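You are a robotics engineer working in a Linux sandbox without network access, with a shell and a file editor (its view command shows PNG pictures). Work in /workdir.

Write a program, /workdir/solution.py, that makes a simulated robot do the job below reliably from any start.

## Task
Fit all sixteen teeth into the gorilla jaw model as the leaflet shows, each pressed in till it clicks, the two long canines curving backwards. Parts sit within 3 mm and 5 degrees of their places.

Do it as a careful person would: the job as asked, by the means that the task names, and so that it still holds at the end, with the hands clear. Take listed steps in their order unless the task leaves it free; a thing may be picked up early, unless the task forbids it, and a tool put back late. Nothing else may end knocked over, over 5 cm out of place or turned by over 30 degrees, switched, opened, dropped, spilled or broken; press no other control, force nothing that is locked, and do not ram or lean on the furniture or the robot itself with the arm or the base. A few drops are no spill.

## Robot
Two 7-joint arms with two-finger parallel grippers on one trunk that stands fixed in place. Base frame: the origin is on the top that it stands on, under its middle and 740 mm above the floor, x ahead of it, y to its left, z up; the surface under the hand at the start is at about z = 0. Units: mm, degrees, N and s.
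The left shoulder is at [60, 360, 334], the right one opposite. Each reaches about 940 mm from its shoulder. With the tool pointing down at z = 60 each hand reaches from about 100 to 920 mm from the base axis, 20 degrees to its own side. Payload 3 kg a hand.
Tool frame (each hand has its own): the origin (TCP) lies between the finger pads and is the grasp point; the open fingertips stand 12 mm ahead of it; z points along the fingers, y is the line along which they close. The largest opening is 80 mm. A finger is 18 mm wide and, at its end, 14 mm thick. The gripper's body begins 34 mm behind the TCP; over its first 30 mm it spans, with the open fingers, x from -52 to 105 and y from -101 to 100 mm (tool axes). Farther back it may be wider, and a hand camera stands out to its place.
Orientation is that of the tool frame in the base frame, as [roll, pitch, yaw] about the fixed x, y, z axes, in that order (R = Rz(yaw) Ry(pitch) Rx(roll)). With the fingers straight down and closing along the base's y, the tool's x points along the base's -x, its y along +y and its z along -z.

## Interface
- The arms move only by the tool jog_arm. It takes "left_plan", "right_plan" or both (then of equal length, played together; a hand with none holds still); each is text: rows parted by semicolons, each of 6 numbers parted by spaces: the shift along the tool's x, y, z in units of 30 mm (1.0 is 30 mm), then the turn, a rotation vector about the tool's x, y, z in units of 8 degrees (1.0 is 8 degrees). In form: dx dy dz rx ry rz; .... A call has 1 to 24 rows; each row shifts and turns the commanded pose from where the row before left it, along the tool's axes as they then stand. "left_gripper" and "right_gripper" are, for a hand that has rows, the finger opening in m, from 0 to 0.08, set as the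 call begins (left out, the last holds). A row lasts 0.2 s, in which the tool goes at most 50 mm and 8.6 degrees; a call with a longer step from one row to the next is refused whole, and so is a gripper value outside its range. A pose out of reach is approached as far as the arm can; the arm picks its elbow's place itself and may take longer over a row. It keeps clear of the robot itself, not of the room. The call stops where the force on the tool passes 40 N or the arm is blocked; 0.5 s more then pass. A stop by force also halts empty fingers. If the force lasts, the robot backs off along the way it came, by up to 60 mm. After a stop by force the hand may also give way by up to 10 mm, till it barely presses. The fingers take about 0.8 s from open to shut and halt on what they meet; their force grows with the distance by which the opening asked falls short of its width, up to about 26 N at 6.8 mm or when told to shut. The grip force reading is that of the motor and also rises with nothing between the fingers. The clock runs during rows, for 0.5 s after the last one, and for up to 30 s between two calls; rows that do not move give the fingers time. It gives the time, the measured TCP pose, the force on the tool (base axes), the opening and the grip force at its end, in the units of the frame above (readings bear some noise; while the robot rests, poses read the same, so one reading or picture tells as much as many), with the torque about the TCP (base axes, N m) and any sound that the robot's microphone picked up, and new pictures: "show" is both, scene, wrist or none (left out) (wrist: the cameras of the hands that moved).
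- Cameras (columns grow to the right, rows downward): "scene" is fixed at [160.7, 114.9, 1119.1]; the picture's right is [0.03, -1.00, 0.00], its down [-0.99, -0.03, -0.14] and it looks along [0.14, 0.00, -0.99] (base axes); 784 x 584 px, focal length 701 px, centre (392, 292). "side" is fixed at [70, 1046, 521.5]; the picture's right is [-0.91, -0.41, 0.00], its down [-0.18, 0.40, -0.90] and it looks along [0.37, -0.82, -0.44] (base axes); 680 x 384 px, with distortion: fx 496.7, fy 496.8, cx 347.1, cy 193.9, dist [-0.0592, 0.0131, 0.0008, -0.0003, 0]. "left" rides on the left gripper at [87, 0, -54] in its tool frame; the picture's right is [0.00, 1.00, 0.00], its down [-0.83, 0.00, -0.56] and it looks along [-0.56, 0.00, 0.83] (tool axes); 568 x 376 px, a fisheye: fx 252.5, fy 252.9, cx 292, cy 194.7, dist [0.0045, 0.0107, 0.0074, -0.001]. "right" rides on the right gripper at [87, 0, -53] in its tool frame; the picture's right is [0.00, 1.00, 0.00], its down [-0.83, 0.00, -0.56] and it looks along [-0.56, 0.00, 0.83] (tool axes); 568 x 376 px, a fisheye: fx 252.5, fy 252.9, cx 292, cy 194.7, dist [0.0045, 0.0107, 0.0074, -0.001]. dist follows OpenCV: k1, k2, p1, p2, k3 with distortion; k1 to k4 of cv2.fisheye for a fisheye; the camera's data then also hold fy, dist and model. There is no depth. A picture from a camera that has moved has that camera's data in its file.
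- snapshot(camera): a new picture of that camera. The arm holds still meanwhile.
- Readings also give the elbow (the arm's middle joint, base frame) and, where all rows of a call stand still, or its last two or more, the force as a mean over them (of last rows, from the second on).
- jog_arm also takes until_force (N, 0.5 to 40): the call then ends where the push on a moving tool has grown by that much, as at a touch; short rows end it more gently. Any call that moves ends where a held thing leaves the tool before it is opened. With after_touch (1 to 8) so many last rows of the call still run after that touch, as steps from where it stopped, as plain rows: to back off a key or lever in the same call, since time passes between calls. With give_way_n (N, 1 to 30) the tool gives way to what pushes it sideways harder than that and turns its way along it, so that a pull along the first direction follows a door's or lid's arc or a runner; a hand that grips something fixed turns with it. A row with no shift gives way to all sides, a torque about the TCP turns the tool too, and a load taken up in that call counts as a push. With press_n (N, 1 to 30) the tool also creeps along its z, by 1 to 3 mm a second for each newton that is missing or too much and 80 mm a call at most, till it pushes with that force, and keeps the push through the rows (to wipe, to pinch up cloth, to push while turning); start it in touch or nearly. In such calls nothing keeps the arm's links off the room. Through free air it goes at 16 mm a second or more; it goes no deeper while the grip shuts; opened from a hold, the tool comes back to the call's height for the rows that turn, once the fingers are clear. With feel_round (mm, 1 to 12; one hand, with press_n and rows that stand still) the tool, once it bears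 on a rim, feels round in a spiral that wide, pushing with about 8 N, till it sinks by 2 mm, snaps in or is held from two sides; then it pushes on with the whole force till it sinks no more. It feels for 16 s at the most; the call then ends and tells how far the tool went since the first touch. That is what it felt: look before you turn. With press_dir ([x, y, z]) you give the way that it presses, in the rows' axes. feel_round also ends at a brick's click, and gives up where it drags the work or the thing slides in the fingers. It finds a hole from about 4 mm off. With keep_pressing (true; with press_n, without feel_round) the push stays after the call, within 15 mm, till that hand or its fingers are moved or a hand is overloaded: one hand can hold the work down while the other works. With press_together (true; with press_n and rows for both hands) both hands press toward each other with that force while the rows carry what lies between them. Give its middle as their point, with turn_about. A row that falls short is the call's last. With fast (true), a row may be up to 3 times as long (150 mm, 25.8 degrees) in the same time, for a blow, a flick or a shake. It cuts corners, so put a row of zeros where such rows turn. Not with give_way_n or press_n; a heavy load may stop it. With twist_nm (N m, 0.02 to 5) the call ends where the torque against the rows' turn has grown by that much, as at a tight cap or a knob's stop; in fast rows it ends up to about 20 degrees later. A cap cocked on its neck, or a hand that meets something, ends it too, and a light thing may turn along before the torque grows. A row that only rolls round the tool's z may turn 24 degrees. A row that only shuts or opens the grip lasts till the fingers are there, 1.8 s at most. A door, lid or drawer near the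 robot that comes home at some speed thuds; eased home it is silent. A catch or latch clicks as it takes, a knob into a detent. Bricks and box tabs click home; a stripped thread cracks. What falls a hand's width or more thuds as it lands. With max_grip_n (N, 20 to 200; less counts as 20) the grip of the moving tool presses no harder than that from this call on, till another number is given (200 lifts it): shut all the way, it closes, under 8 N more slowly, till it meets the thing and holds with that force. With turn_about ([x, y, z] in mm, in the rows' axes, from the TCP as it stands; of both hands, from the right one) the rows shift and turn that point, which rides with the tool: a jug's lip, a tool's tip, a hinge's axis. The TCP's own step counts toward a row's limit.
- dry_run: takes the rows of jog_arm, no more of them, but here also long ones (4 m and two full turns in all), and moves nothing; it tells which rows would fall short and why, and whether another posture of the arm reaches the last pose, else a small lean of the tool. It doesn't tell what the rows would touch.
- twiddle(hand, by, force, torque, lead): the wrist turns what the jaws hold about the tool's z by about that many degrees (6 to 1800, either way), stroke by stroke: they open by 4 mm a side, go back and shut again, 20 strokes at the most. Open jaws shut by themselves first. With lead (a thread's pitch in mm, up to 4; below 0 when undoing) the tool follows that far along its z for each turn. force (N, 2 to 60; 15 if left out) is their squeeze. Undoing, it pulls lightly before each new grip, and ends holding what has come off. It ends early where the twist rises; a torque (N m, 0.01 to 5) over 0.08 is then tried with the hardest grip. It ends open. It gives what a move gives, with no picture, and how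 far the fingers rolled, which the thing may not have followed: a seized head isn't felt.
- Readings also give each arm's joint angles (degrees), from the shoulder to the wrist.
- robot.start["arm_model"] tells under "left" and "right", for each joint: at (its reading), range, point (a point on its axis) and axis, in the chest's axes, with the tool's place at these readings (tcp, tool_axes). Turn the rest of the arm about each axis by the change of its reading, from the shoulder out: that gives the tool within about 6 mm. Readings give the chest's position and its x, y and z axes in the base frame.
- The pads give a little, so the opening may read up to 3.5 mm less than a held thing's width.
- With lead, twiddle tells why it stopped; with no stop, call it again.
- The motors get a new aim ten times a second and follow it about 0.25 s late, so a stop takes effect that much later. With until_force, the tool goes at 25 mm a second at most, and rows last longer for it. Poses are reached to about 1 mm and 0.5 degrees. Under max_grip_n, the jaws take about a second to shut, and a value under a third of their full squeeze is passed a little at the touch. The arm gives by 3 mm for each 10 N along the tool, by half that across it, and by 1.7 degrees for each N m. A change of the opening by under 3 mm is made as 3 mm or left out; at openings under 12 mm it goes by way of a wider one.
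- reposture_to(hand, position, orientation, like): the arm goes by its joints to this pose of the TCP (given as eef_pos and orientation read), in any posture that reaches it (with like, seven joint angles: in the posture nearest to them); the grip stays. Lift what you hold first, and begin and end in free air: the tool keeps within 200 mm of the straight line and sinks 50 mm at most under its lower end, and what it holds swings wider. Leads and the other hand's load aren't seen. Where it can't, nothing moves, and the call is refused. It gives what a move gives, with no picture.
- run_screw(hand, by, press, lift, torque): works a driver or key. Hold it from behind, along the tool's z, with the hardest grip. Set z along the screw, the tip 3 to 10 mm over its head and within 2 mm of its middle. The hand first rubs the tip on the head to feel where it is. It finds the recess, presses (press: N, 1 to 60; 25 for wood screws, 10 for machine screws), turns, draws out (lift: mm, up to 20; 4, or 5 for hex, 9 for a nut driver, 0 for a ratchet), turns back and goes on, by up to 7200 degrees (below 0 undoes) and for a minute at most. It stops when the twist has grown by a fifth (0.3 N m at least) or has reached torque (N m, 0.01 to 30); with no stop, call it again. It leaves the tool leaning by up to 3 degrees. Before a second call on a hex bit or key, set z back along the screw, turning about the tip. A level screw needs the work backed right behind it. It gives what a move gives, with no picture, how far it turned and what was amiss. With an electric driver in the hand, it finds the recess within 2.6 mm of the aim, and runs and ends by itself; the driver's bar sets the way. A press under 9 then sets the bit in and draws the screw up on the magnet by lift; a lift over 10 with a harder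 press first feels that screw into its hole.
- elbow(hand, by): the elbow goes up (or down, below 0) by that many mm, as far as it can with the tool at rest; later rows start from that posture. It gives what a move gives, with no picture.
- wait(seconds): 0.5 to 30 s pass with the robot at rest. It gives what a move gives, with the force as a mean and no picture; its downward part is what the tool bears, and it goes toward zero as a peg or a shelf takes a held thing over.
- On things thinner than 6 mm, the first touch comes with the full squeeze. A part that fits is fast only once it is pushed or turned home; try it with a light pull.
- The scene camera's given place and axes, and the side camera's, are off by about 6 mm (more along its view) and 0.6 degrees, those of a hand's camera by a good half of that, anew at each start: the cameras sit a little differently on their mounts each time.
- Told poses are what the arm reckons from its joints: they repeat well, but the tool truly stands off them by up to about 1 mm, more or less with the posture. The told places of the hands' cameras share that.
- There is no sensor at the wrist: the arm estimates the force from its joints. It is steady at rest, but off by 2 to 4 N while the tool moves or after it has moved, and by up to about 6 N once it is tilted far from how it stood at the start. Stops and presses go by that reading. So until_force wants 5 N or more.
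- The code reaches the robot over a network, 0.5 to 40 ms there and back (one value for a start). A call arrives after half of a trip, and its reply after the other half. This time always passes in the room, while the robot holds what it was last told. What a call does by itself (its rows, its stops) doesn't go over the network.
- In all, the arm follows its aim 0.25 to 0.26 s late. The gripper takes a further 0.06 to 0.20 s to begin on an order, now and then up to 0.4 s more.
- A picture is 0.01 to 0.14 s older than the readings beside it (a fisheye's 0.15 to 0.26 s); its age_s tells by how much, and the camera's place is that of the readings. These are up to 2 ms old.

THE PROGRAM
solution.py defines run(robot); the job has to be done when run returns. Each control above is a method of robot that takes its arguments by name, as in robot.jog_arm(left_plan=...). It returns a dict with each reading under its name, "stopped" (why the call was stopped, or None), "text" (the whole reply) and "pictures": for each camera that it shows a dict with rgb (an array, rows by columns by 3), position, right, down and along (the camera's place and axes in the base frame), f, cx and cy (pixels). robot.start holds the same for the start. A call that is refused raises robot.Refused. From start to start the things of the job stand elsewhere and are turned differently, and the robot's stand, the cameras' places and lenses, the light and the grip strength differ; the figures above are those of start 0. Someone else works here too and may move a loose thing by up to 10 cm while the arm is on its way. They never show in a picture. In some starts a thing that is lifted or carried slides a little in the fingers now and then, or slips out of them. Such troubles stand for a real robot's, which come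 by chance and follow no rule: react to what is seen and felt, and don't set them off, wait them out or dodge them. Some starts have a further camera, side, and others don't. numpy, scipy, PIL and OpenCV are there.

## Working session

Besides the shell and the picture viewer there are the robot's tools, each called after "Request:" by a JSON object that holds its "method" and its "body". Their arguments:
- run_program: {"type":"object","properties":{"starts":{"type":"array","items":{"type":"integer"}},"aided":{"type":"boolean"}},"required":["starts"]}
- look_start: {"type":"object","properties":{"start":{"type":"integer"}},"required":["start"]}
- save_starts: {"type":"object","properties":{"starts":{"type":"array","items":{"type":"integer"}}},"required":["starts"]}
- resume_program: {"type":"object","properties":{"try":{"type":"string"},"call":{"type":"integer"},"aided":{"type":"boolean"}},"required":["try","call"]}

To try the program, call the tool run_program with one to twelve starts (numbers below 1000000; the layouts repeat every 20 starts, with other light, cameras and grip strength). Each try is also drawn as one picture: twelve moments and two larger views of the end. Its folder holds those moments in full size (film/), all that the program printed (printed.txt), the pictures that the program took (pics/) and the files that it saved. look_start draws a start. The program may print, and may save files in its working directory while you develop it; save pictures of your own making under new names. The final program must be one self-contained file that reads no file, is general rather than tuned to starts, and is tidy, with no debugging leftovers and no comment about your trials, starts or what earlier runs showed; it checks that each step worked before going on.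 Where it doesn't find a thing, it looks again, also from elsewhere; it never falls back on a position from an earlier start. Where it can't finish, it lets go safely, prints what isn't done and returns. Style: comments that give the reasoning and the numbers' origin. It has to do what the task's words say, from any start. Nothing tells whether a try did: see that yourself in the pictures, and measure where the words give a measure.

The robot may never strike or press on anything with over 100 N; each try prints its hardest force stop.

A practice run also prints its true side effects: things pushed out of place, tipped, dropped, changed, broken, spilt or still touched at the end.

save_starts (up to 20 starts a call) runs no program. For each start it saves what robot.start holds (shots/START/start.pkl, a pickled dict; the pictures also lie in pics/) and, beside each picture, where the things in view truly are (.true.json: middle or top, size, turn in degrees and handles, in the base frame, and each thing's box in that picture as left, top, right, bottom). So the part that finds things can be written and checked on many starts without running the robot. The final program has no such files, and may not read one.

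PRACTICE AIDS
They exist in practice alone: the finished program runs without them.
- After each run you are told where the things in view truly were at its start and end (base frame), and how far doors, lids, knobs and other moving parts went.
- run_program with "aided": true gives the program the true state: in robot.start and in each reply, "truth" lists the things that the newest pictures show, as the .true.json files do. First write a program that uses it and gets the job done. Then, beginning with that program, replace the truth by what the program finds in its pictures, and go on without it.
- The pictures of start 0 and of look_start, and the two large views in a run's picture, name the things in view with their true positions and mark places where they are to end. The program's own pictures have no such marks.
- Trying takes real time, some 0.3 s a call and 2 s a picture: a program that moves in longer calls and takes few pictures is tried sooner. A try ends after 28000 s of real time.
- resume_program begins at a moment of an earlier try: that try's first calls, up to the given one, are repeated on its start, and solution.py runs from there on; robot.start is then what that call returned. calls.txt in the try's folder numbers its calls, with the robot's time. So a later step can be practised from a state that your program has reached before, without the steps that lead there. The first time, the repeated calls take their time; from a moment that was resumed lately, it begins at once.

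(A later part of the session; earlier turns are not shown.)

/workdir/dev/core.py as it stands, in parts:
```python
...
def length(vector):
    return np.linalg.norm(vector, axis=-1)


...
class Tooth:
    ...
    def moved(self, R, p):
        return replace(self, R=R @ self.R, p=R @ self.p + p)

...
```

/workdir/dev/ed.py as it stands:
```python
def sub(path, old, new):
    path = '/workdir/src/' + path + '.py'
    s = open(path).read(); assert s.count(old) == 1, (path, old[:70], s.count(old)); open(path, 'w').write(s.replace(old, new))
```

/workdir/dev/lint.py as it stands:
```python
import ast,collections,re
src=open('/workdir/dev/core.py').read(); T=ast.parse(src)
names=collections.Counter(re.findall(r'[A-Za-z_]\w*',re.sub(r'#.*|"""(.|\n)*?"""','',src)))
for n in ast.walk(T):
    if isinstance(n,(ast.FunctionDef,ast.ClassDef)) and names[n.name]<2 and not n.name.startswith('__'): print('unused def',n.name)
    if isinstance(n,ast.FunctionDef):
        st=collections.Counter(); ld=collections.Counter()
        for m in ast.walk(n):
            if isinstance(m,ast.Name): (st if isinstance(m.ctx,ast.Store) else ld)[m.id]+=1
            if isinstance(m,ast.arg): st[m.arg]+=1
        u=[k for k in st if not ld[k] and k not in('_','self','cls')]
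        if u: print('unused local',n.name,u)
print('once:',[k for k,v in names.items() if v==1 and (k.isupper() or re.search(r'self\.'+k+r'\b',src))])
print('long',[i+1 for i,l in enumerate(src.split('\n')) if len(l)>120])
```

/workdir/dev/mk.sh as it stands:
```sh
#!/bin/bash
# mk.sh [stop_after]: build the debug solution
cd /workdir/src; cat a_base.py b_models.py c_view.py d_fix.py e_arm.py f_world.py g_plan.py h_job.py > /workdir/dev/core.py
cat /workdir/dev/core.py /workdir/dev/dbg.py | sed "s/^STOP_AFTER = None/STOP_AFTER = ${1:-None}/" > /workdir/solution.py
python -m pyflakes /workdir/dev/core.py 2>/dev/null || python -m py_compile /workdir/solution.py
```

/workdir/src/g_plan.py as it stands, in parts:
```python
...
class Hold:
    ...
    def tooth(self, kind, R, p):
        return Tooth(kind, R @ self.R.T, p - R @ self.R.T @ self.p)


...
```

```bash
cd /workdir && python - <<'E'
import sys; sys.path.insert(0,'/workdir/dev')
from ed import sub
sub('h_job', """        self.world.teeth.remove(tooth)
        self.world.teeth.append(replace(tooth.moved(np.eye(3), stop.way / 2), trust=0.))
""", """        self.world.teeth.remove(tooth)
        for other in self.world.teeth:  # it may have pushed its neighbours: the next picture fits them anew
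            if length(other.middle - tooth.middle - stop.way / 2) < 70:
                other.trust = min(other.trust, .4)
        self.world.teeth.append(replace(tooth.moved(np.eye(3), stop.way / 2), trust=0.))
""")
E
python dev/lint.py; bash dev/mk.sh; df -h /workdir | tail -1; du -sh runs; ls runs | tail -12
```

```text
once: ['INTER_LINEAR', 'MORPH_OPEN', 'DIST_L2', 'TM_CCORR']
long []
/dev/vda        252G   11G   71G  14% /
9.4G	runs
034_start86
034_start88
035_start4
035_start6
036_start106
036_start55
036_start64
036_start70
036_start72
036_start83
036_start93
036_start96
```

Request:
{"method": "run_program", "body": {"starts": [115,126,112,116,123,107,109,111]}}

```text
start 115: the program ran to its end; ended at 1589 s after 879 calls; force stops 0; side effects: none; picture: runs/037_start115/film.png
truly, at the start (base frame, mm): gorilla jaw model middle [335.0, 86.0, 47.0], turned -84.0 degrees; molar tooth middle [503.0, 374.0, 11.0], turned -140.0 degrees; incisor tooth middle [356.0, 429.0, 9.0], turned -179.0 degrees; canine tooth middle [209.0, 309.0, 11.0], turned 72.0 degrees; premolar tooth middle [532.0, 97.0, 10.0], turned 28.0 degrees; molar tooth middle [504.0, 297.0, 12.0], turned -158.0 degrees; incisor tooth middle [512.0, 429.0, 9.0], turned 86.0 degrees; molar tooth middle [517.0, 237.0, 12.0], turned 97.0 degrees; premolar tooth middle [280.0, 240.0, 10.0], turned -161.0 degrees; molar tooth middle [506.0, -160.0, 11.0], turned 18.0 degrees; premolar tooth middle [295.0, -157.0, 10.0], turned -141.0 degrees; incisor tooth middle [460.0, -317.0, 7.0], turned -125.0 degrees; molar tooth middle [521.0, -278.0, 11.0], turned -27.0 degrees; premolar tooth middle [525.0, -77.0, 10.0], turned -149.0 degrees; canine tooth middle [237.0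, -69.0, 11.0], turned 159.0 degrees; molar tooth middle [465.0, -73.0, 11.0], turned -117.0 degrees
truly, at the end (base frame, mm): gorilla jaw model middle [335.0, 87.0, 47.0], turned -84.0 degrees; molar tooth middle [392.0, 43.0, 52.0], turned 96.0 degrees; incisor tooth middle [236.0, 103.0, 55.0], turned -84.0 degrees; canine tooth middle [257.0, 29.0, 63.0], turned -86.0 degrees; premolar tooth middle [283.0, 31.0, 53.0], turned -85.0 degrees; molar tooth middle [331.0, 36.0, 52.0], turned 96.0 degrees; incisor tooth middle [236.0, 85.0, 55.0], turned -84.0 degrees; molar tooth middle [362.0, 39.0, 52.0], turned 97.0 degrees; premolar tooth middle [272.0, 130.0, 53.0], turned -85.0 degrees; molar tooth middle [381.0, 142.0, 52.0], turned -84.0 degrees; premolar tooth middle [294.0, 133.0, 53.0], turned 96.0 degrees; incisor tooth middle [238.0, 67.0, 55.0], turned 97.0 degrees; molar tooth middle [351.0, 139.0, 52.0], turned -84.0 degrees; premolar tooth middle [305.0, 33.0, 53.0], turned -85.0 degrees; canine tooth middle [246.0, 127.0, 63.0], turned -88.0 degrees; molar tooth middle [321.0, 136.0, 52.0], turned -84.0 degrees
Beginning anew: from close by, there is no room to take the premolar.
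All sixteen teeth have clicked home.
calls 879 pics 97 fitted 16 cpu 263 MB 343

start 126: the program ran to its end; ended at 1882 s after 991 calls; force stops 0; side effects: none; picture: runs/037_start126/film.png
truly, at the start (base frame, mm): gorilla jaw model middle [423.0, 90.0, 47.0], turned -90.0 degrees; molar tooth middle [322.0, 315.0, 11.0], turned 43.0 degrees; incisor tooth middle [377.0, -47.0, 7.0], turned -26.0 degrees; canine tooth middle [267.0, 525.0, 11.0], turned 93.0 degrees; premolar tooth middle [388.0, 218.0, 10.0], turned -44.0 degrees; molar tooth middle [304.0, 404.0, 12.0], turned -139.0 degrees; incisor tooth middle [495.0, 299.0, 9.0], turned 34.0 degrees; molar tooth middle [418.0, 500.0, 12.0], turned 44.0 degrees; premolar tooth middle [290.0, 229.0, 10.0], turned 119.0 degrees; molar tooth middle [481.0, -198.0, 12.0], turned 155.0 degrees; premolar tooth middle [472.0, -285.0, 10.0], turned -121.0 degrees; incisor tooth middle [529.0, -51.0, 7.0], turned 1.0 degrees; molar tooth middle [535.0, -144.0, 11.0], turned 58.0 degrees; premolar tooth middle [527.0, -220.0, 10.0], turned -4.0 degrees; canine tooth middle [495.0, -27.0, 11.0], turned 59.0 degrees; molar tooth middle [322.0, -158.0, 11.0], turned 83.0 degrees
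truly, at the end (base frame, mm): gorilla jaw model middle [423.0, 90.0, 47.0], turned -90.0 degrees; molar tooth middle [475.0, 40.0, 52.0], turned 89.0 degrees; incisor tooth middle [324.0, 81.0, 55.0], turned -89.0 degrees; canine tooth middle [339.0, 139.0, 63.0], turned -88.0 degrees; premolar tooth middle [365.0, 140.0, 53.0], turned -89.0 degrees; molar tooth middle [444.0, 140.0, 52.0], turned 90.0 degrees; incisor tooth middle [324.0, 99.0, 55.0], turned -91.0 degrees; molar tooth middle [414.0, 40.0, 52.0], turned 89.0 degrees; premolar tooth middle [387.0, 140.0, 53.0], turned -90.0 degrees; molar tooth middle [444.0, 40.0, 52.0], turned 91.0 degrees; premolar tooth middle [365.0, 40.0, 53.0], turned -91.0 degrees; incisor tooth middle [326.0, 117.0, 55.0], turned 90.0 degrees; molar tooth middle [475.0, 140.0, 52.0], turned 89.0 degrees; premolar tooth middle [387.0, 40.0, 53.0], turned -91.0 degrees; canine tooth middle [339.0, 41.0, 63.0], turned -88.0 degrees; molar tooth middle [414.0, 140.0, 52.0], turned 90.0 degrees
Beginning anew: the hand met something on its way down to the canine.
Beginning anew: from close by, there is no room to take the canine.
Beginning anew: the tooth slipped out.
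Beginning anew: the hand met something on its way down to the molar.
All sixteen teeth have clicked home.
calls 991 pics 111 fitted 16 cpu 334 MB 343

start 112: the program ran to its end; ended at 2198 s after 1137 calls; force stops 0; side effects: none; picture: runs/037_start112/film.png
truly, at the start (base frame, mm): gorilla jaw model middle [263.0, 69.0, 47.0], turned -91.0 degrees; molar tooth middle [457.0, 341.0, 11.0], turned 143.0 degrees; incisor tooth middle [438.0, 428.0, 9.0], turned -54.0 degrees; canine tooth middle [386.0, 211.0, 11.0], turned -6.0 degrees; premolar tooth middle [445.0, 480.0, 10.0], turned 38.0 degrees; molar tooth middle [252.0, 355.0, 12.0], turned 13.0 degrees; incisor tooth middle [269.0, 447.0, 9.0], turned 86.0 degrees; molar tooth middle [258.0, 315.0, 12.0], turned -152.0 degrees; premolar tooth middle [430.0, 220.0, 10.0], turned -21.0 degrees; molar tooth middle [251.0, -101.0, 11.0], turned -129.0 degrees; premolar tooth middle [316.0, -307.0, 10.0], turned -26.0 degrees; incisor tooth middle [472.0, -130.0, 7.0], turned -115.0 degrees; molar tooth middle [473.0, -182.0, 11.0], turned 111.0 degrees; premolar tooth middle [371.0, -265.0, 10.0], turned 45.0 degrees; canine tooth middle [399.0, -365.0, 11.0], turned -80.0 degrees; molar tooth middle [448.0, -58.0, 11.0], turned 86.0 degrees
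truly, at the end (base frame, mm): gorilla jaw model middle [263.0, 69.0, 47.0], turned -91.0 degrees; molar tooth middle [314.0, 19.0, 52.0], turned 88.0 degrees; incisor tooth middle [166.0, 44.0, 55.0], turned 90.0 degrees; canine tooth middle [178.0, 22.0, 63.0], turned -92.0 degrees; premolar tooth middle [228.0, 120.0, 53.0], turned -91.0 degrees; molar tooth middle [316.0, 119.0, 52.0], turned 88.0 degrees; incisor tooth middle [164.0, 80.0, 55.0], turned 89.0 degrees; molar tooth middle [255.0, 120.0, 52.0], turned 89.0 degrees; premolar tooth middle [206.0, 120.0, 53.0], turned -91.0 degrees; molar tooth middle [253.0, 20.0, 52.0], turned 89.0 degrees; premolar tooth middle [204.0, 20.0, 53.0], turned -92.0 degrees; incisor tooth middle [166.0, 98.0, 55.0], turned 89.0 degrees; molar tooth middle [285.0, 119.0, 52.0], turned -91.0 degrees; premolar tooth middle [227.0, 20.0, 53.0], turned -91.0 degrees; canine tooth middle [180.0, 120.0, 63.0], turned -93.0 degrees; molar tooth middle [284.0, 19.0, 52.0], turned 88.0 degrees
Beginning anew: from close by, there is no room to take the molar.
Beginning anew: from close by, there is no room to take the incisor.
Beginning anew: the tooth slipped out.
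Beginning anew: the tooth slipped out.
All sixteen teeth have clicked home.
calls 1137 pics 115 fitted 16 cpu 398 MB 345

start 116: the program ran to its end; ended at 2099 s after 1105 calls; force stops 0; side effects: none; picture: runs/037_start116/film.png
truly, at the start (base frame, mm): gorilla jaw model middle [354.0, -12.0, 47.0], turned 91.0 degrees; molar tooth middle [449.0, 361.0, 11.0], turned -143.0 degrees; incisor tooth middle [496.0, 250.0, 7.0], turned 134.0 degrees; canine tooth middle [248.0, 351.0, 11.0], turned -147.0 degrees; premolar tooth middle [509.0, 284.0, 10.0], turned -42.0 degrees; molar tooth middle [451.0, 112.0, 12.0], turned -42.0 degrees; incisor tooth middle [180.0, 348.0, 9.0], turned -23.0 degrees; molar tooth middle [276.0, 158.0, 12.0], turned -137.0 degrees; premolar tooth middle [481.0, 174.0, 10.0], turned -95.0 degrees; molar tooth middle [335.0, -321.0, 11.0], turned 112.0 degrees; premolar tooth middle [535.0, -183.0, 10.0], turned 55.0 degrees; incisor tooth middle [472.0, -169.0, 7.0], turned -96.0 degrees; molar tooth middle [435.0, -413.0, 11.0], turned 96.0 degrees; premolar tooth middle [295.0, -371.0, 10.0], turned -27.0 degrees; canine tooth middle [291.0, -275.0, 11.0], turned 138.0 degrees; molar tooth middle [301.0, -180.0, 11.0], turned 108.0 degrees
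truly, at the end (base frame, mm): gorilla jaw model middle [354.0, -12.0, 47.0], turned 91.0 degrees; molar tooth middle [303.0, -63.0, 52.0], turned -89.0 degrees; incisor tooth middle [450.0, 17.0, 55.0], turned -90.0 degrees; canine tooth middle [437.0, 39.0, 63.0], turned 90.0 degrees; premolar tooth middle [413.0, -61.0, 53.0], turned -90.0 degrees; molar tooth middle [334.0, -63.0, 52.0], turned -90.0 degrees; incisor tooth middle [452.0, -37.0, 55.0], turned -88.0 degrees; molar tooth middle [364.0, -62.0, 52.0], turned 91.0 degrees; premolar tooth middle [389.0, 39.0, 53.0], turned -88.0 degrees; molar tooth middle [332.0, 37.0, 52.0], turned 91.0 degrees; premolar tooth middle [391.0, -61.0, 53.0], turned -89.0 degrees; incisor tooth middle [453.0, -1.0, 55.0], turned 90.0 degrees; molar tooth middle [362.0, 38.0, 52.0], turned 90.0 degrees; premolar tooth middle [411.0, 39.0, 53.0], turned -90.0 degrees; canine tooth middle [439.0, -59.0, 63.0], turned 89.0 degrees; molar tooth middle [301.0, 37.0, 52.0], turned 90.0 degrees
Beginning anew: from close by, there is no room to take the incisor.
Beginning anew: the incisor didn't come along.
Beginning anew: the incisor didn't come along.
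All sixteen teeth have clicked home.
calls 1103 pics 124 fitted 16 cpu 392 MB 352

start 123: the program ran to its end; ended at 1971 s after 1004 calls; force stops 0; side effects: none; picture: runs/037_start123/film.png
truly, at the start (base frame, mm): gorilla jaw model middle [379.0, 145.0, 47.0], turned -82.0 degrees; molar tooth middle [310.0, 297.0, 11.0], turned -34.0 degrees; incisor tooth middle [457.0, 534.0, 7.0], turned -95.0 degrees; canine tooth middle [343.0, 437.0, 11.0], turned 120.0 degrees; premolar tooth middle [482.0, 348.0, 10.0], turned -171.0 degrees; molar tooth middle [518.0, 402.0, 12.0], turned 10.0 degrees; incisor tooth middle [323.0, 383.0, 7.0], turned -75.0 degrees; molar tooth middle [486.0, 428.0, 12.0], turned -88.0 degrees; premolar tooth middle [435.0, 520.0, 10.0], turned 30.0 degrees; molar tooth middle [381.0, -253.0, 11.0], turned -152.0 degrees; premolar tooth middle [528.0, 0.0, 10.0], turned 74.0 degrees; incisor tooth middle [478.0, -198.0, 7.0], turned 106.0 degrees; molar tooth middle [477.0, -32.0, 11.0], turned -171.0 degrees; premolar tooth middle [328.0, -274.0, 10.0], turned 96.0 degrees; canine tooth middle [304.0, -166.0, 11.0], turned -50.0 degrees; molar tooth middle [490.0, -96.0, 11.0], turned -82.0 degrees
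truly, at the end (base frame, mm): gorilla jaw model middle [380.0, 145.0, 47.0], turned -82.0 degrees; molar tooth middle [408.0, 99.0, 52.0], turned -83.0 degrees; incisor tooth middle [288.0, 105.0, 55.0], turned -81.0 degrees; canine tooth middle [289.0, 182.0, 63.0], turned -82.0 degrees; premolar tooth middle [337.0, 190.0, 53.0], turned -81.0 degrees; molar tooth middle [424.0, 202.0, 52.0], turned -82.0 degrees; incisor tooth middle [280.0, 158.0, 55.0], turned -82.0 degrees; molar tooth middle [363.0, 193.0, 52.0], turned -83.0 degrees; premolar tooth middle [315.0, 186.0, 53.0], turned -81.0 degrees; molar tooth middle [393.0, 198.0, 52.0], turned -81.0 degrees; premolar tooth middle [329.0, 87.0, 53.0], turned 98.0 degrees; incisor tooth middle [280.0, 140.0, 55.0], turned 98.0 degrees; molar tooth middle [438.0, 103.0, 52.0], turned 99.0 degrees; premolar tooth middle [352.0, 91.0, 53.0], turned 97.0 degrees; canine tooth middle [304.0, 85.0, 63.0], turned -83.0 degrees; molar tooth middle [378.0, 94.0, 52.0], turned -82.0 degrees
Beginning anew: from close by, there is no room to take the premolar.
Beginning anew: the hand met something on its way down to the incisor.
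Beginning anew: from close by, there is no room to take the incisor.
Beginning anew: the left arm didn't get to its aim.
Beginning anew: the left arm didn't get to its aim.
Beginning anew: the left arm didn't get to its aim.
All sixteen teeth have clicked home.
calls 1004 pics 106 fitted 16 cpu 406 MB 347

start 107: the program ran to its end; ended at 1725 s after 970 calls; force stops 0; side effects: none; picture: runs/037_start107/film.png
truly, at the start (base frame, mm): gorilla jaw model middle [310.0, 11.0, 47.0], turned 88.0 degrees; molar tooth middle [250.0, 265.0, 11.0], turned 159.0 degrees; incisor tooth middle [512.0, 158.0, 9.0], turned 152.0 degrees; canine tooth middle [459.0, 453.0, 11.0], turned 113.0 degrees; premolar tooth middle [418.0, 141.0, 10.0], turned -101.0 degrees; molar tooth middle [277.0, 387.0, 12.0], turned 46.0 degrees; incisor tooth middle [450.0, 317.0, 7.0], turned 59.0 degrees; molar tooth middle [475.0, 308.0, 12.0], turned 127.0 degrees; premolar tooth middle [271.0, 189.0, 10.0], turned 146.0 degrees; molar tooth middle [380.0, -352.0, 11.0], turned 159.0 degrees; premolar tooth middle [435.0, -222.0, 10.0], turned -151.0 degrees; incisor tooth middle [446.0, -364.0, 7.0], turned -99.0 degrees; molar tooth middle [266.0, -363.0, 11.0], turned -33.0 degrees; premolar tooth middle [471.0, -272.0, 10.0], turned 160.0 degrees; canine tooth middle [325.0, -407.0, 11.0], turned 123.0 degrees; molar tooth middle [261.0, -222.0, 11.0], turned -176.0 degrees
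truly, at the end (base frame, mm): gorilla jaw model middle [310.0, 12.0, 47.0], turned 88.0 degrees; molar tooth middle [317.0, -39.0, 52.0], turned -92.0 degrees; incisor tooth middle [408.0, 35.0, 55.0], turned -91.0 degrees; canine tooth middle [392.0, -40.0, 63.0], turned 87.0 degrees; premolar tooth middle [366.0, -41.0, 53.0], turned -94.0 degrees; molar tooth middle [321.0, 61.0, 52.0], turned -92.0 degrees; incisor tooth middle [406.0, -19.0, 55.0], turned -91.0 degrees; molar tooth middle [260.0, 63.0, 52.0], turned -92.0 degrees; premolar tooth middle [347.0, 60.0, 53.0], turned -93.0 degrees; molar tooth middle [287.0, -38.0, 52.0], turned -93.0 degrees; premolar tooth middle [370.0, 59.0, 53.0], turned -93.0 degrees; incisor tooth middle [409.0, 17.0, 55.0], turned 89.0 degrees; molar tooth middle [290.0, 62.0, 52.0], turned -93.0 degrees; premolar tooth middle [344.0, -40.0, 53.0], turned -93.0 degrees; canine tooth middle [395.0, 57.0, 63.0], turned 88.0 degrees; molar tooth middle [256.0, -37.0, 52.0], turned -92.0 degrees
Beginning anew: the tooth slipped out.
Beginning anew: the tooth slipped out.
Beginning anew: from close by, there is no room to take the incisor.
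Beginning anew: the tooth slipped out.
Beginning anew: the incisor isn't where it was.
All sixteen teeth have clicked home.
calls 969 pics 105 fitted 16 cpu 261 MB 342

start 109: the program ran to its end; ended at 1613 s after 898 calls; force stops 1, the hardest at 42 N; side effects: none; picture: runs/037_start109/film.png
truly, at the start (base frame, mm): gorilla jaw model middle [426.0, 28.0, 47.0], turned -91.0 degrees; molar tooth middle [490.0, 236.0, 11.0], turned 139.0 degrees; incisor tooth middle [473.0, 146.0, 7.0], turned -160.0 degrees; canine tooth middle [519.0, 314.0, 11.0], turned -92.0 degrees; premolar tooth middle [329.0, 305.0, 10.0], turned 24.0 degrees; molar tooth middle [524.0, 411.0, 12.0], turned 120.0 degrees; incisor tooth middle [296.0, 458.0, 9.0], turned -74.0 degrees; molar tooth middle [493.0, 166.0, 12.0], turned -172.0 degrees; premolar tooth middle [447.0, 460.0, 10.0], turned -39.0 degrees; molar tooth middle [430.0, -379.0, 11.0], turned 175.0 degrees; premolar tooth middle [295.0, -251.0, 10.0], turned -88.0 degrees; incisor tooth middle [508.0, -329.0, 7.0], turned 113.0 degrees; molar tooth middle [463.0, -299.0, 11.0], turned -156.0 degrees; premolar tooth middle [305.0, -322.0, 10.0], turned 124.0 degrees; canine tooth middle [334.0, -367.0, 11.0], turned 41.0 degrees; molar tooth middle [361.0, -103.0, 11.0], turned 168.0 degrees
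truly, at the end (base frame, mm): gorilla jaw model middle [427.0, 28.0, 47.0], turned -91.0 degrees; molar tooth middle [447.0, -22.0, 52.0], turned 89.0 degrees; incisor tooth middle [328.0, 20.0, 55.0], turned -91.0 degrees; canine tooth middle [344.0, 78.0, 63.0], turned -89.0 degrees; premolar tooth middle [369.0, 79.0, 53.0], turned -91.0 degrees; molar tooth middle [479.0, 77.0, 52.0], turned 89.0 degrees; incisor tooth middle [328.0, 38.0, 55.0], turned -91.0 degrees; molar tooth middle [417.0, -22.0, 52.0], turned -90.0 degrees; premolar tooth middle [392.0, 78.0, 53.0], turned -90.0 degrees; molar tooth middle [478.0, -23.0, 52.0], turned -91.0 degrees; premolar tooth middle [368.0, -21.0, 53.0], turned -93.0 degrees; incisor tooth middle [330.0, 2.0, 55.0], turned 89.0 degrees; molar tooth middle [449.0, 78.0, 52.0], turned -91.0 degrees; premolar tooth middle [390.0, -22.0, 53.0], turned -90.0 degrees; canine tooth middle [342.0, -20.0, 63.0], turned -91.0 degrees; molar tooth middle [418.0, 78.0, 52.0], turned -91.0 degrees
Beginning anew: the molar didn't click.
Beginning anew: the tooth slipped out.
All sixteen teeth have clicked home.
calls 897 pics 99 fitted 16 cpu 218 MB 351

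start 111: the program ran to its end; ended at 1640 s after 894 calls; force stops 0; side effects: none; picture: runs/037_start111/film.png
truly, at the start (base frame, mm): gorilla jaw model middle [443.0, 62.0, 47.0], turned -87.0 degrees; molar tooth middle [292.0, 330.0, 11.0], turned -93.0 degrees; incisor tooth middle [340.0, 458.0, 9.0], turned 91.0 degrees; canine tooth middle [525.0, 333.0, 11.0], turned -112.0 degrees; premolar tooth middle [355.0, 219.0, 10.0], turned 68.0 degrees; molar tooth middle [538.0, 385.0, 12.0], turned -51.0 degrees; incisor tooth middle [380.0, 215.0, 9.0], turned 18.0 degrees; molar tooth middle [392.0, 471.0, 12.0], turned -64.0 degrees; premolar tooth middle [492.0, 249.0, 10.0], turned 121.0 degrees; molar tooth middle [385.0, -333.0, 11.0], turned -177.0 degrees; premolar tooth middle [534.0, -260.0, 10.0], turned 95.0 degrees; incisor tooth middle [497.0, -126.0, 7.0], turned 146.0 degrees; molar tooth middle [354.0, -141.0, 11.0], turned 39.0 degrees; premolar tooth middle [498.0, -179.0, 10.0], turned -90.0 degrees; canine tooth middle [533.0, -149.0, 11.0], turned -116.0 degrees; molar tooth middle [312.0, -299.0, 11.0], turned -100.0 degrees
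truly, at the end (base frame, mm): gorilla jaw model middle [444.0, 62.0, 47.0], turned -87.0 degrees; molar tooth middle [468.0, 13.0, 52.0], turned 93.0 degrees; incisor tooth middle [344.0, 65.0, 55.0], turned -87.0 degrees; canine tooth middle [357.0, 106.0, 63.0], turned -87.0 degrees; premolar tooth middle [388.0, 8.0, 53.0], turned -87.0 degrees; molar tooth middle [432.0, 111.0, 52.0], turned 94.0 degrees; incisor tooth middle [345.0, 47.0, 55.0], turned -87.0 degrees; molar tooth middle [437.0, 11.0, 52.0], turned 93.0 degrees; premolar tooth middle [405.0, 109.0, 53.0], turned 93.0 degrees; molar tooth middle [498.0, 14.0, 52.0], turned 94.0 degrees; premolar tooth middle [411.0, 10.0, 53.0], turned -87.0 degrees; incisor tooth middle [345.0, 83.0, 55.0], turned 94.0 degrees; molar tooth middle [462.0, 113.0, 52.0], turned 93.0 degrees; premolar tooth middle [383.0, 108.0, 53.0], turned 93.0 degrees; canine tooth middle [363.0, 8.0, 63.0], turned -85.0 degrees; molar tooth middle [493.0, 114.0, 52.0], turned 93.0 degrees
Beginning anew: from close by, there is no room to take the incisor.
All sixteen teeth have clicked home.
calls 894 pics 97 fitted 16 cpu 265 MB 348
```

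```bash
cd /workdir; ls runs/037_start115; for d in runs/037_*; do echo -n "$d "; grep '^== fit' $d/log.txt | awk '{printf substr($3,1,1)}'; echo; done; cat runs/037_start115/printed.txt | head; ls dev
```

```text
calls.txt
film
film.png
log.pkl
log.txt
pics
printed.txt
rgb.bin
solution.py
runs/037_start107 mmmmmmppppiiiiicc
runs/037_start109 mmmmmmmppppiiiicc
runs/037_start111 mmmmmmppppiiiicc
runs/037_start112 mmmmmmppppiiiicc
runs/037_start115 mmmmmmppppiiiicc
runs/037_start116 mmmmmmppppiiiicc
runs/037_start123 mmmmmmppppiiiicc
runs/037_start126 mmmmmmmppppiiiicc
Beginning anew: from close by, there is no room to take the premolar.
All sixteen teeth have clicked home.
calls 879 pics 97 fitted 16 cpu 263 MB 343
cal003.pkl
cal1.py
core.py
dbg.py
e1.py
e2.py
e3.py
e4.py
e5.py
ed.py
geo.py
kin.py
lg.py
lint.py
mk.sh
mont.py
off.py
probe.py
probe2.py
rp.py
shape.py
shape_c.pkl
shape_i.pkl
shape_m.pkl
shape_p.pkl
t1.py
t10.py
t11.py
t12.py
t13.py
t14.py
t15.py
t16.py
t17.py
t18.py
t19.py
t2.py
t20.py
t21.py
t22.py
t23.py
t24.py
t25.py
t26.py
t27.py
t28.py
t29.py
t3.py
t30.py
t31.py
t32.py
t33.py
t34.py
t35.py
t36.py
t37.py
t38.py
t39.py
t4.py
t40.py
t41.py
t5.py
t6.py
t7.py
t8.py
t9.py
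t_hand.py
xlib.py
ylib.py
```

View /workdir/runs/037_start115/film.png

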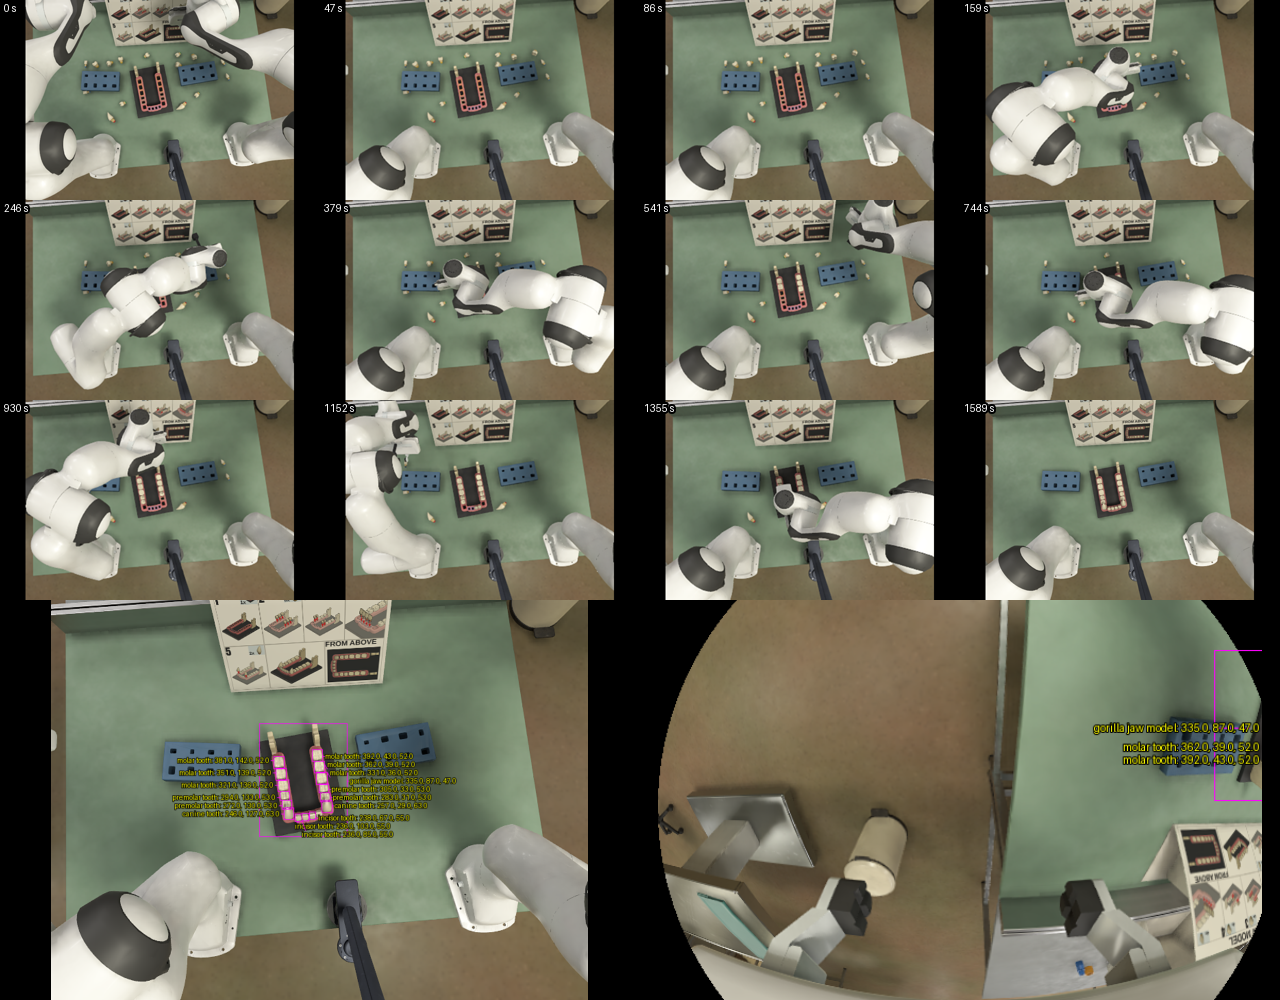

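```bash
cd /workdir && cat dev/dbg.py; cat dev/rp.py; grep -n -A32 '^== fit canine' runs/037_start115/log.txt | cut -c1-220 | head -50
```

```text
# ---- DEBUG WRAPPER (development only)
import pickle, time, traceback, resource
np.set_printoptions(precision=1, suppress=True, linewidth=250)
STOP_AFTER = None
FIRST = None
UPSIDE = 0
DRAGS = 0
SHOVE = 0
import builtins; print0 = builtins.print
class _Done(Exception): pass
def run(robot):
    log = open('log.txt', 'w'); pics = []
    class Spy:
        Refused = robot.Refused; start = robot.start
        def __getattr__(s, name):
            def call(**kw):
                r = getattr(robot, name)(**kw); s.n += 1
                if name == 'snapshot':
                    cam = kw['camera']; tr = r.get('truth')
                    if tr is not None: s.truth = tr
                    w = job.world
                    pics.append(dict(cam=cam, n=s.n, pic=dict(r['pictures'][cam], rgb=stash(r['pictures'][cam]['rgb'])), truth=tr, where=[f.name for f in traceback.extract_stack()[-7:-1]],
                        read={k: v for k, v in {**job.arms[0].readings, **r}.items() if k not in ('pictures', 'text', 'arm_model', 'truth')}, eye={a.name: a.eye for a in job.arms}, mat={a.name: a.mat for a in job.arms},
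                        mount={a.name: a.mount.copy() for a in job.arms}, world=dump(w)))
                    say(f'   [{s.n}] pic {len(pics)-1} {cam}')
                else:
                    h = 'left' if 'left_plan' in kw or kw.get('hand') == 'left' else 'right'
                    if r['stopped'] or r.get('heard') or s.verbose:
                        say(f"   [{s.n}] {name} {h} p={np.array(r[h+'_eef_pos'])} F={np.array(r[h+'_contact_force'])} gap={r[h+'_finger_gap']} heard={r.get('heard')} stop={r['stopped']}")
                return r
            return call
    raw = open('rgb.bin', 'wb')
    def stash(a):
        at = raw.tell(); raw.write(np.ascontiguousarray(a, np.uint8).tobytes()); raw.flush(); return (at, a.shape)
    def dump(w):
        if w is None: return None
        f = lambda x: (x.yaw, x.p.copy(), [(h.kind, h.x, h.y, h.yaw) for h in x.holes])
        return dict(jaw=f(w.jaw), racks=[f(r) for r in w.racks], leaflet=f(w.leaflet), fitted=[w.jaw.holes.index(h) for h in w.fitted],
                    teeth=[(t.kind, t.R, t.p, t.floor, t.trust, t.failures) for t in w.teeth], strays=list(w.strays), furniture=w.furniture, span=w.span)
    def say(*a): print0(*a, file=log, flush=True)
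    spy = Spy(); spy.__dict__.update(n=0, verbose=False, truth=None)
    job = Job(spy); said = []
    def hush(*a):
        said.append(a); say('PRINT', *a)
        if len(said) < 7 or not a[0].startswith('Beginning'): print0(*a)
    globals()['print'] = hush
    confirm0 = Arm.confirm
    def confirm(a, reply):
        aim = a.aim
        try: confirm0(a, reply)
        except Setback:
            say('  SHORT', spy.n, a.name, 'aim', aim[1], 'is', a.pose()[1], 'turn', turn_of(a.pose()[0].T @ aim[0]), 'q', a.read('joint angles'), '|', reply['text'][:420].replace('\n', ' ')); raise
    Arm.confirm = confirm
    def tstr(t): return f'{t.kind} mid={t.middle} tilt={t.tilt:.0f} head={bearing(t.R[:,2]):.0f} floor={t.floor} trust={t.trust:.2f} fail={t.failures}'
    def sstr(s): return f'{s.arm.name} p={s.p} lean={angle_between(-s.R[:,2],UP):.0f} slack={s.slack} w={s.hold.width:.1f} cost={s.cost:.1f} drop={s.drop:.1f}' + (f' hole=({s.hole.x:.0f},{s.hole.y:.0f})' if s.hole else '')
    def err(t, fix=None):
        tr = [x for x in spy.truth or [] if 'tooth' in x['name']]
        if not tr: return ''
        V = t.shape.vertices; c = t.p + t.R @ ((V.max(0) + V.min(0)) / 2); x = min(tr, key=lambda x: length(c - x['centre']))
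        return f" | err={c - x['centre']} true {x['name'][0]} tilt={x['tilt']}"
    def wrap(name, before=None, after=None):
        f = getattr(job, name)
        def g(*a, **k):
            if before: before(*a, **k)
            try: r = f(*a, **k)
            except Setback as e:
                if name in ('advance', 'let_go', 'look_at', 'inspect', 'survey'): say('!! SETBACK', name, e)
                raise
            finally:
                if name == 'advance': spy.verbose = False
            if after: after(r, *a, **k)
            return r
        setattr(job, name, g)
    def begin(s, plan):
        import inspect
        m = inspect.currentframe().f_back.f_back.f_locals['move']; n = getattr(getattr(m, 'func', m), '__name__')
    wrap('approach', begin)
    wrap('advance', after=lambda r, *a: (r or say('!! SETBACK advance no move'), (_ for _ in ()).throw(_Done()) if STOP_AFTER and len(job.world.fitted) >= STOP_AFTER else None))
    wrap('take', after=lambda r, s: say('  took', tstr(s.tooth), sstr(s), 'gap', s.arm.read('finger_gap'), err(s.tooth)))
    def brought(r, *a): say('  bring', sstr(r)); spy.verbose = True
    wrap('bring', after=brought)
    held0 = find_held
    def held(view, g, R, p, gap):
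        pics[-1]['held'] = (g.kind, g.R, g.p); t = held0(view, g, R, p, gap)
        say('  in hand: shift', (t.middle - g.middle) @ R, 'turn', turn_of(t.R @ g.R.T) @ R, 'support %.2f' % Sketch(view, t).support(view.evidence)[1], err(t)); return t
    globals()['find_held'] = held
    wrap('inspect', after=lambda r: say('  inspected', len(job.world.fitted)))
    st = {}
    wrap('refresh', lambda v, f, p: st.update(p=f.p, yaw=f.yaw), lambda r, v, f, p: say('  refresh', type(f).__name__, r, f.p - st['p'], '%.2f' % (f.yaw - st['yaw'])))
    def surveyed(r):
        w = job.world; say('survey: jaw', w.jaw.p, w.jaw.yaw, 'mounts', [a.mount for a in job.arms], 'holes', [''.join(h.kind[0].upper() if h.yaw else h.kind[0] for h in r.holes) for r in w.racks], 'strays', len(w.strays))
        for t in w.teeth: say('   ', tstr(t))
        if FIRST:
            job.seek()
            for kind, xy, n in FIRST:
                t = min((t for t in w.teeth if t.kind == kind), key=lambda t: length(t.middle[:2] - xy))
                for o in w.teeth: o.failures = 0 if o is t else 20
                for _ in range(n):
                    try: job.let_go(); job.seek(); job.advance(kind)
                    except Setback as e: print0(e); job.planner.rethink()
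            raise _Done()
        if DRAGS:
            job.seek(); P = job.planner; rng = np.random.default_rng(int(w.jaw.p[0] * 100))
            for n, t0 in enumerate(list(w.teeth) * DRAGS):
                t = min(w.teeth, key=lambda t: length(t.middle - t0.middle) + 100 * (t.kind != t0.kind))
                lean = (0, 0, 15, 30, 45, 60)[rng.integers(6)]; P.rethink(); P.doubt = 4; P.daring = 0.; press = rng.random() < .75
                plan = lambda seen: [s for s in P.drags(seen) if bool(s.press) == press and abs(angle_between(-s.R[:, 2], UP) - lean) < 3]
                if SHOVE: plan = lambda seen: [s for s in P.drags(seen) if not s.press and abs(unit(s.way) @ unit(s.R[:, 0] * (1, 1, 0))) < .75]
                st_ = plan(t)
                if st_ and t.tilt > 30:
                    def go(move=job.drag):
                        s = job.approach(min(st_, key=lambda s: s.cost), plan); say('  PRESS' if s.press else '  RAKE'); move(s)
                    try: go(); spy.verbose = False; job.seek()
                    except Setback as e: say(e)
            raise _Done()
        if UPSIDE:
            job.seek(); P = job.planner
            for _ in range(UPSIDE):
                for t in [t for t in w.teeth if t.kind == 'molar' and 30 < t.tilt < 135]:
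                    pl = P.clearings(t.p, t)[:40:4]
                    tg = lambda h: [replace(s, cost=s.cost - s.tooth.tilt / 4) for s in topple_stops('molar', pl, h) if s.tooth.tilt > 135]
                    hs = lambda t: [h for h in level_holds(t, (45,)) if list(tg(h))]
                    plan = lambda seen: P.pairs(seen, hs, tg, job.arms); move = partial(job.shift, targets=tg); st_ = plan(t)
                    if st_:
                        def go(move=move): move(job.approach(min(st_, key=lambda s: s.cost), plan))
                        try: go()
                        except Setback as e: print0(e); job.let_go()
                        break
            for t in w.teeth:
                if t.kind == 'molar': t.trust = 0
            job.fit_all('molar'); raise _Done()
        if STOP_AFTER == 0: job.seek(); raise _Done()
    wrap('survey', after=surveyed); wrap('let_go'); wrap('look_at')
    try: job.run()
    except _Done: pass
    except Exception: print0(traceback.format_exc()[-300:]); say(traceback.format_exc())
    finally:
        pickle.dump(dict(pics=pics, world=dump(job.world), start={k: v for k, v in robot.start.items() if k != 'pictures'}), open('log.pkl', 'wb'))
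        globals()['find_held'] = held0; Arm.confirm = confirm0; print0('calls', spy.n, 'pics', len(pics), 'fitted', len(job.world.fitted), 'cpu %.0f' % time.process_time(), 'MB', resource.getrusage(0).ru_maxrss >> 10)
import pickle,sys,time
exec(open('/workdir/dev/core.py').read())
sys.path.insert(0,'/workdir/dev'); import geo
np.set_printoptions(precision=1,suppress=True,linewidth=200)
def load(run):
    L=pickle.load(open(f'/workdir/runs/{run}/log.pkl','rb'))
    for d in L['pics']:
        if isinstance(d['pic']['rgb'],tuple): d['pic']['rgb']=np.memmap(f'/workdir/runs/{run}/rgb.bin',np.uint8,'r',d['pic']['rgb'][0],d['pic']['rgb'][1])
    return L
def mkworld(d):
    H=lambda hs:[Hole(*h) for h in hs]
    w=World(Jaw(d['jaw'][0],d['jaw'][1],H(d['jaw'][2])),[Rack(r[0],r[1],H(r[2])) for r in d['racks']],Leaflet(*d['leaflet'][:2],[]))
    w.fitted=[w.jaw.holes[i] for i in d['fitted']]; w.teeth=[Tooth(*t) for t in d['teeth']]; w.strays=list(d['strays']); w.span=d.get('span',[-460,690])
    return w
def restore(L,i,world=None):
    d=L['pics'][i]
    class Rb:
        start=dict(L['start'],pictures={c:dict(position=np.zeros(3)) for c in ('left','right')}); Refused=RuntimeError
        def snapshot(s,camera): return dict(pictures={camera:d['pic']})
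    job=Job(Rb()); rd=job.arms[0].readings; rd.update(d['read'])
    for a in job.arms:
        a.aim=a.pose(); a.mount=d['mount'][a.name]; own=[e for e in L['pics'] if e['cam']==a.name][:8]
        if 'eye' in d: a.eye=d['eye'][a.name]; a.mat=d['mat'][a.name]
        else:
            a.eye=np.mean([(e['pic']['position']-np.array(e['read'][a.name+'_eef_pos']))@Rotation.from_euler('xyz',e['read'][a.name+'_orientation'],degrees=True).as_matrix() for e in own],0)
            a.mat=mat_colour(own[0]['pic']['rgb'].astype(np.float32))
    job.world=mkworld(world or d['world']) if d['world'] else None; job.planner=Planner(job.world,job.arms)
    arm=job.arms[d['cam']=='right']
    return job,arm,(arm.look() if d['cam']!='scene' else View(d['pic']))
def overlay(v,teeth,strays=(),sc=1.5,fixtures=()):
    im=np.clip(cv2.resize(v.rgb,None,fx=sc,fy=sc,interpolation=cv2.INTER_CUBIC),0,255)
    def dots(P,c):
        for u in (v.project(P)+.5)*sc-.5:
            if abs(u).max()<5000: cv2.circle(im,(int(round(u[0])),int(round(u[1]))),0,c,-1)
    for t in teeth:
        if not v.frames(t.p,-20) or v.sight(t.p)<.5: continue
        dots(Sketch(v,t).edges(2,[])[0],(255,0,255))
        u=v.project(t.middle)*sc; cv2.putText(im,t.kind[0],(int(u[0]),int(u[1])),0,.5,(0,0,0),1)
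    for f in fixtures:
        for h in f.holes: dots(f.place(hole_border(f,h)[0]),(255,255,0))
        dots(f.place(border(0,0,f.HALF,f.BLOCKS[0,1,2],30,1)[0]),(255,255,0))
    for s in strays:
        u=v.project(s[:3])*sc; cv2.circle(im,(int(u[0]),int(u[1])),int(s[3]*v.sight(s[:3])*sc),(255,0,0),1)
    return im
def centre(t): V=t.shape.vertices; return t.p+t.R@((V.max(0)+V.min(0))/2)
def after(L,i): return L['pics'][i+1]['world'] if i+1<len(L['pics']) else L['world']
def show(run,idx,out='/workdir/v/o.png',cols=2,sc=1.25,crop=None):
    L=load(run); ims=[]
    for i in idx:
        job,arm,v=restore(L,i,after(L,i)); w=job.world
        im=overlay(v,w.teeth,w.strays,sc,w.fixtures)
        if crop: im=im[int(crop[1]*sc):int(crop[3]*sc),int(crop[0]*sc):int(crop[2]*sc)].copy()
        cv2.putText(im,str(i),(5,15),0,.5,(255,255,0),1); ims.append(im)
    geo.save(out,geo.tile(ims,cols))
def why(job,stops,without):
    w,P=job.world,job.planner; ob=w.obstacles(without); out=[]
    rooms=np.array([hand_room(ob,s.boxes(),s.R,s.p) for s in stops]); st=[s for s,r in zip(stops,rooms) if r>=0]
    out.append(f'n={len(stops)} room={len(st)} (max {rooms.max(initial=-99):.1f})')
    for arm in job.arms if st else ():
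        R,p=np.array([s.R for s in st]),np.array([s.p for s in st]); hover, high = p + np.clip(TRAVEL - p[:, 2:], 0, HOVER) * UP, arm.above(R, p)
        q,a=arm.solve(R,p); q1,c=arm.solve(R,hover,q); q2,b=arm.solve(R,high,q1)
        ok=np.isfinite(a); ok1=ok&np.isfinite(c); ok2=ok1&np.isfinite(b); ok3=ok2&(a+b+c<21)
        tall=ob[ob[:,2]+ob[:,3]>45]
        lk=np.array([link_room(tall,np.array([x,y]))>0 for x,y in zip(arm.balls(q),arm.balls(q2))])&ok3
        pk=np.array([link_room(P.parked[arm],np.array([x,y]))>0 for s,x,y in zip(st,arm.balls(q),arm.balls(q2))])&lk
        al=np.vstack([tall,P.parked[arm]])
        hd=np.array([all(hand_room(al,s.boxes(),s.R,way)>0 for way in (h,(2*v+h)/3)) for s,h,v in zip(st,high,hover)])&pk
        out.append(f'{arm.name[0]}: ik {ok.sum()} hover {ok1.sum()} high {ok2.sum()} strain {ok3.sum()} link {lk.sum()} park {pk.sum()} hand {hd.sum()}')
    return ' | '.join(out)
if __name__=='__main__':
    show(sys.argv[1],[int(a) for a in sys.argv[2].split(',')],cols=int(sys.argv[3]) if len(sys.argv)>3 else 2,sc=float(sys.argv[4]) if len(sys.argv)>4 else 1.25,crop=[int(a) for a in sys.argv[5].split(',')] if len(sys.argv)>5 else None)
493:== fit canine mid=[ 429.2 -142.9   34.3] tilt=0 head=0 floor=0.0 trust=0.50 fail=3 t=1451 cpu=250 MB=340
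494-   [800] pic 89 right
495-  refresh Rack True [ 0.9  0.6 -0.5] 0.00
496-  took canine mid=[ 430.1 -142.    34.4] tilt=2 head=73 floor=0.0 trust=1.77 fail=3 right p=[ 429.4 -135.2   43.2] lean=2 slack=5.5 w=24.0 cost=3.6 drop=0.0 gap 22.4 
497-   [808] pic 90 right
498-  in hand: shift [ 0.3  0.2 -0.8] turn [ 1.1 -1.  -1.8] support 0.87 
499-  refresh Jaw True [1.7 0.3 0.1] 0.19
500-  bring right p=[253.7 127.7  66.6] lean=1 slack=3.5 w=24.0 cost=1.4 drop=0.0 hole=(-50,-84)
501-   [809] jog_arm right p=[253.9 127.9 113.2] F=[-0.1 -0.2  0.9] gap=22.4 heard=None stop=None
502-   [810] jog_arm right p=[252.8 127.3  68.8] F=[-2.8 -0.5  1.3] gap=22.4 heard=None stop=None
503-   [811] jog_arm right p=[252.8 127.3  68.6] F=[-3.3 -4.3  5.5] gap=22.4 heard=None stop=None
504-   [812] jog_arm right p=[252.9 127.3  68.5] F=[-4.  -6.5 10.6] gap=22.4 heard=None stop=None
505-   [813] jog_arm right p=[252.9 127.4  68.4] F=[-4.7 -8.7 15.7] gap=22.4 heard=None stop=None
506-   [814] jog_arm right p=[252.9 127.4  68.3] F=[ -5.4 -10.7  20.3] gap=22.4 heard=None stop=None
507-   [815] jog_arm right p=[252.7 127.2  67.1] F=[ -6.2 -12.5  22.9] gap=22.4 heard=snap stop=None
508-   [816] jog_arm right p=[252.7 127.1  67.1] F=[-0.6 -2.2  4.9] gap=22.4 heard=None stop=None
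509-   [817] jog_arm right p=[252.7 127.1  67.1] F=[-0.2  0.   1.3] gap=31.4 heard=None stop=None
510-== shift canine mid=[206.4 306.4  11.4] tilt=96 head=44 floor=0.0 trust=1.37 fail=1 t=1484 cpu=257 MB=340
511-   [822] pic 91 right
512-  took canine mid=[205.3 306.3  11.6] tilt=97 head=43 floor=0.0 trust=1.63 fail=1 right p=[205.4 306.1  22.7] lean=45 slack=5.5 w=27.6 cost=15.9 drop=0.0 gap 25.8 
513-== stand_up canine mid=[260.  390.   11.4] tilt=96 head=-16 floor=0.0 trust=0.50 fail=2 t=1514 cpu=260 MB=340
514-   [837] pic 92 right
515-  took canine mid=[261.  390.4  11.9] tilt=96 head=-17 floor=0.0 trust=1.64 fail=2 right p=[263.9 389.6  16.5] lean=45 slack=5.5 w=26.2 cost=9.6 drop=0.0 gap 25.0 
516-   [849] pic 93 right
517-  in hand: shift [-0.4 -0.  -0.3] turn [-0.4  0.1  0.7] support 0.93 
518-  refresh Rack True [-1.5 -0.6  0.4] 0.03
519-  bring right p=[ 431.2 -142.5   45.1] lean=44 slack=4.0 w=26.2 cost=8.4 drop=8.4 hole=(25,-26)
520-   [850] jog_arm right p=[ 431.  -142.6   82.3] F=[-1.1  2.1  0.7] gap=25.0 heard=None stop=None
521-   [851] jog_arm right p=[ 432.  -142.5   45.3] F=[1.1 2.1 2.4] gap=25.0 heard=None stop=None
522-   [852] jog_arm right p=[ 431.  -142.3   45.3] F=[-1.1  2.   1. ] gap=34.0 heard=None stop=None
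523:== fit canine mid=[ 428.6 -142.9   34.2] tilt=0 head=0 floor=0.0 trust=0.50 fail=3 t=1546 cpu=261 MB=340
524-   [856] pic 94 right
525-  refresh Rack True [ 1.3  0.6 -0.3] -0.02
526-  took canine mid=[ 429.2 -142.1   34.4] tilt=2 head=90 floor=0.0 trust=1.78 fail=3 right p=[ 428.5 -135.3   43.2] lean=2 slack=5.5 w=24.0 cost=3.9 drop=0.0 gap 22.4 
527-   [864] pic 95 right
528-  in hand: shift [ 0.4  0.1 -0.5] turn [ 1.6  0.3 -1.2] support 0.90 
529-  refresh Jaw True [ 0.   0.6 -0.2] -0.29
530-  bring right p=[264.4  29.3  66.7] lean=2 slack=3.5 w=24.0 cost=1.5 drop=0.0 hole=(50,-84)
531-   [865] jog_arm right p=[264.1  29.4 113.5] F=[ 0.4 -0.6  0.4] gap=22.4 heard=None stop=None
532-   [866] jog_arm right p=[263.1  28.9  69.5] F=[-3.  -0.5  2.7] gap=22.4 heard=None stop=None
533-   [867] jog_arm right p=[263.1  28.9  69.1] F=[-3.7 -1.2  6.2] gap=22.4 heard=None stop=None
534-   [868] jog_arm right p=[263.2  29.4  68.9] F=[-4.4 -2.9 12. ] gap=22.4 heard=None stop=None
535-   [869] jog_arm right p=[263.1  29.7  68.8] F=[-5.4 -4.  17.2] gap=22.4 heard=None stop=None
536-   [870] jog_arm right p=[263.2  29.8  68.7] F=[-6.  -6.8 22.8] gap=22.4 heard=None stop=None
537-   [871] jog_arm right p=[262.9  29.6  67.7] F=[-7.6 -8.4 26.7] gap=22.4 heard=snap stop=None
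538-   [872] jog_arm right p=[262.9  29.7  67.7] F=[-1.6 -2.6  7.8] gap=22.4 heard=None stop=None
539-   [873] jog_arm right p=[263.1  29.4  66.6] F=[ 0.5 -0.3  2.3] gap=31.6 heard=None stop=None
540-   [877] pic 96 right
541-  refresh Jaw True [-1.6 -0.9  0.2] 0.05
542-  inspected 16
```

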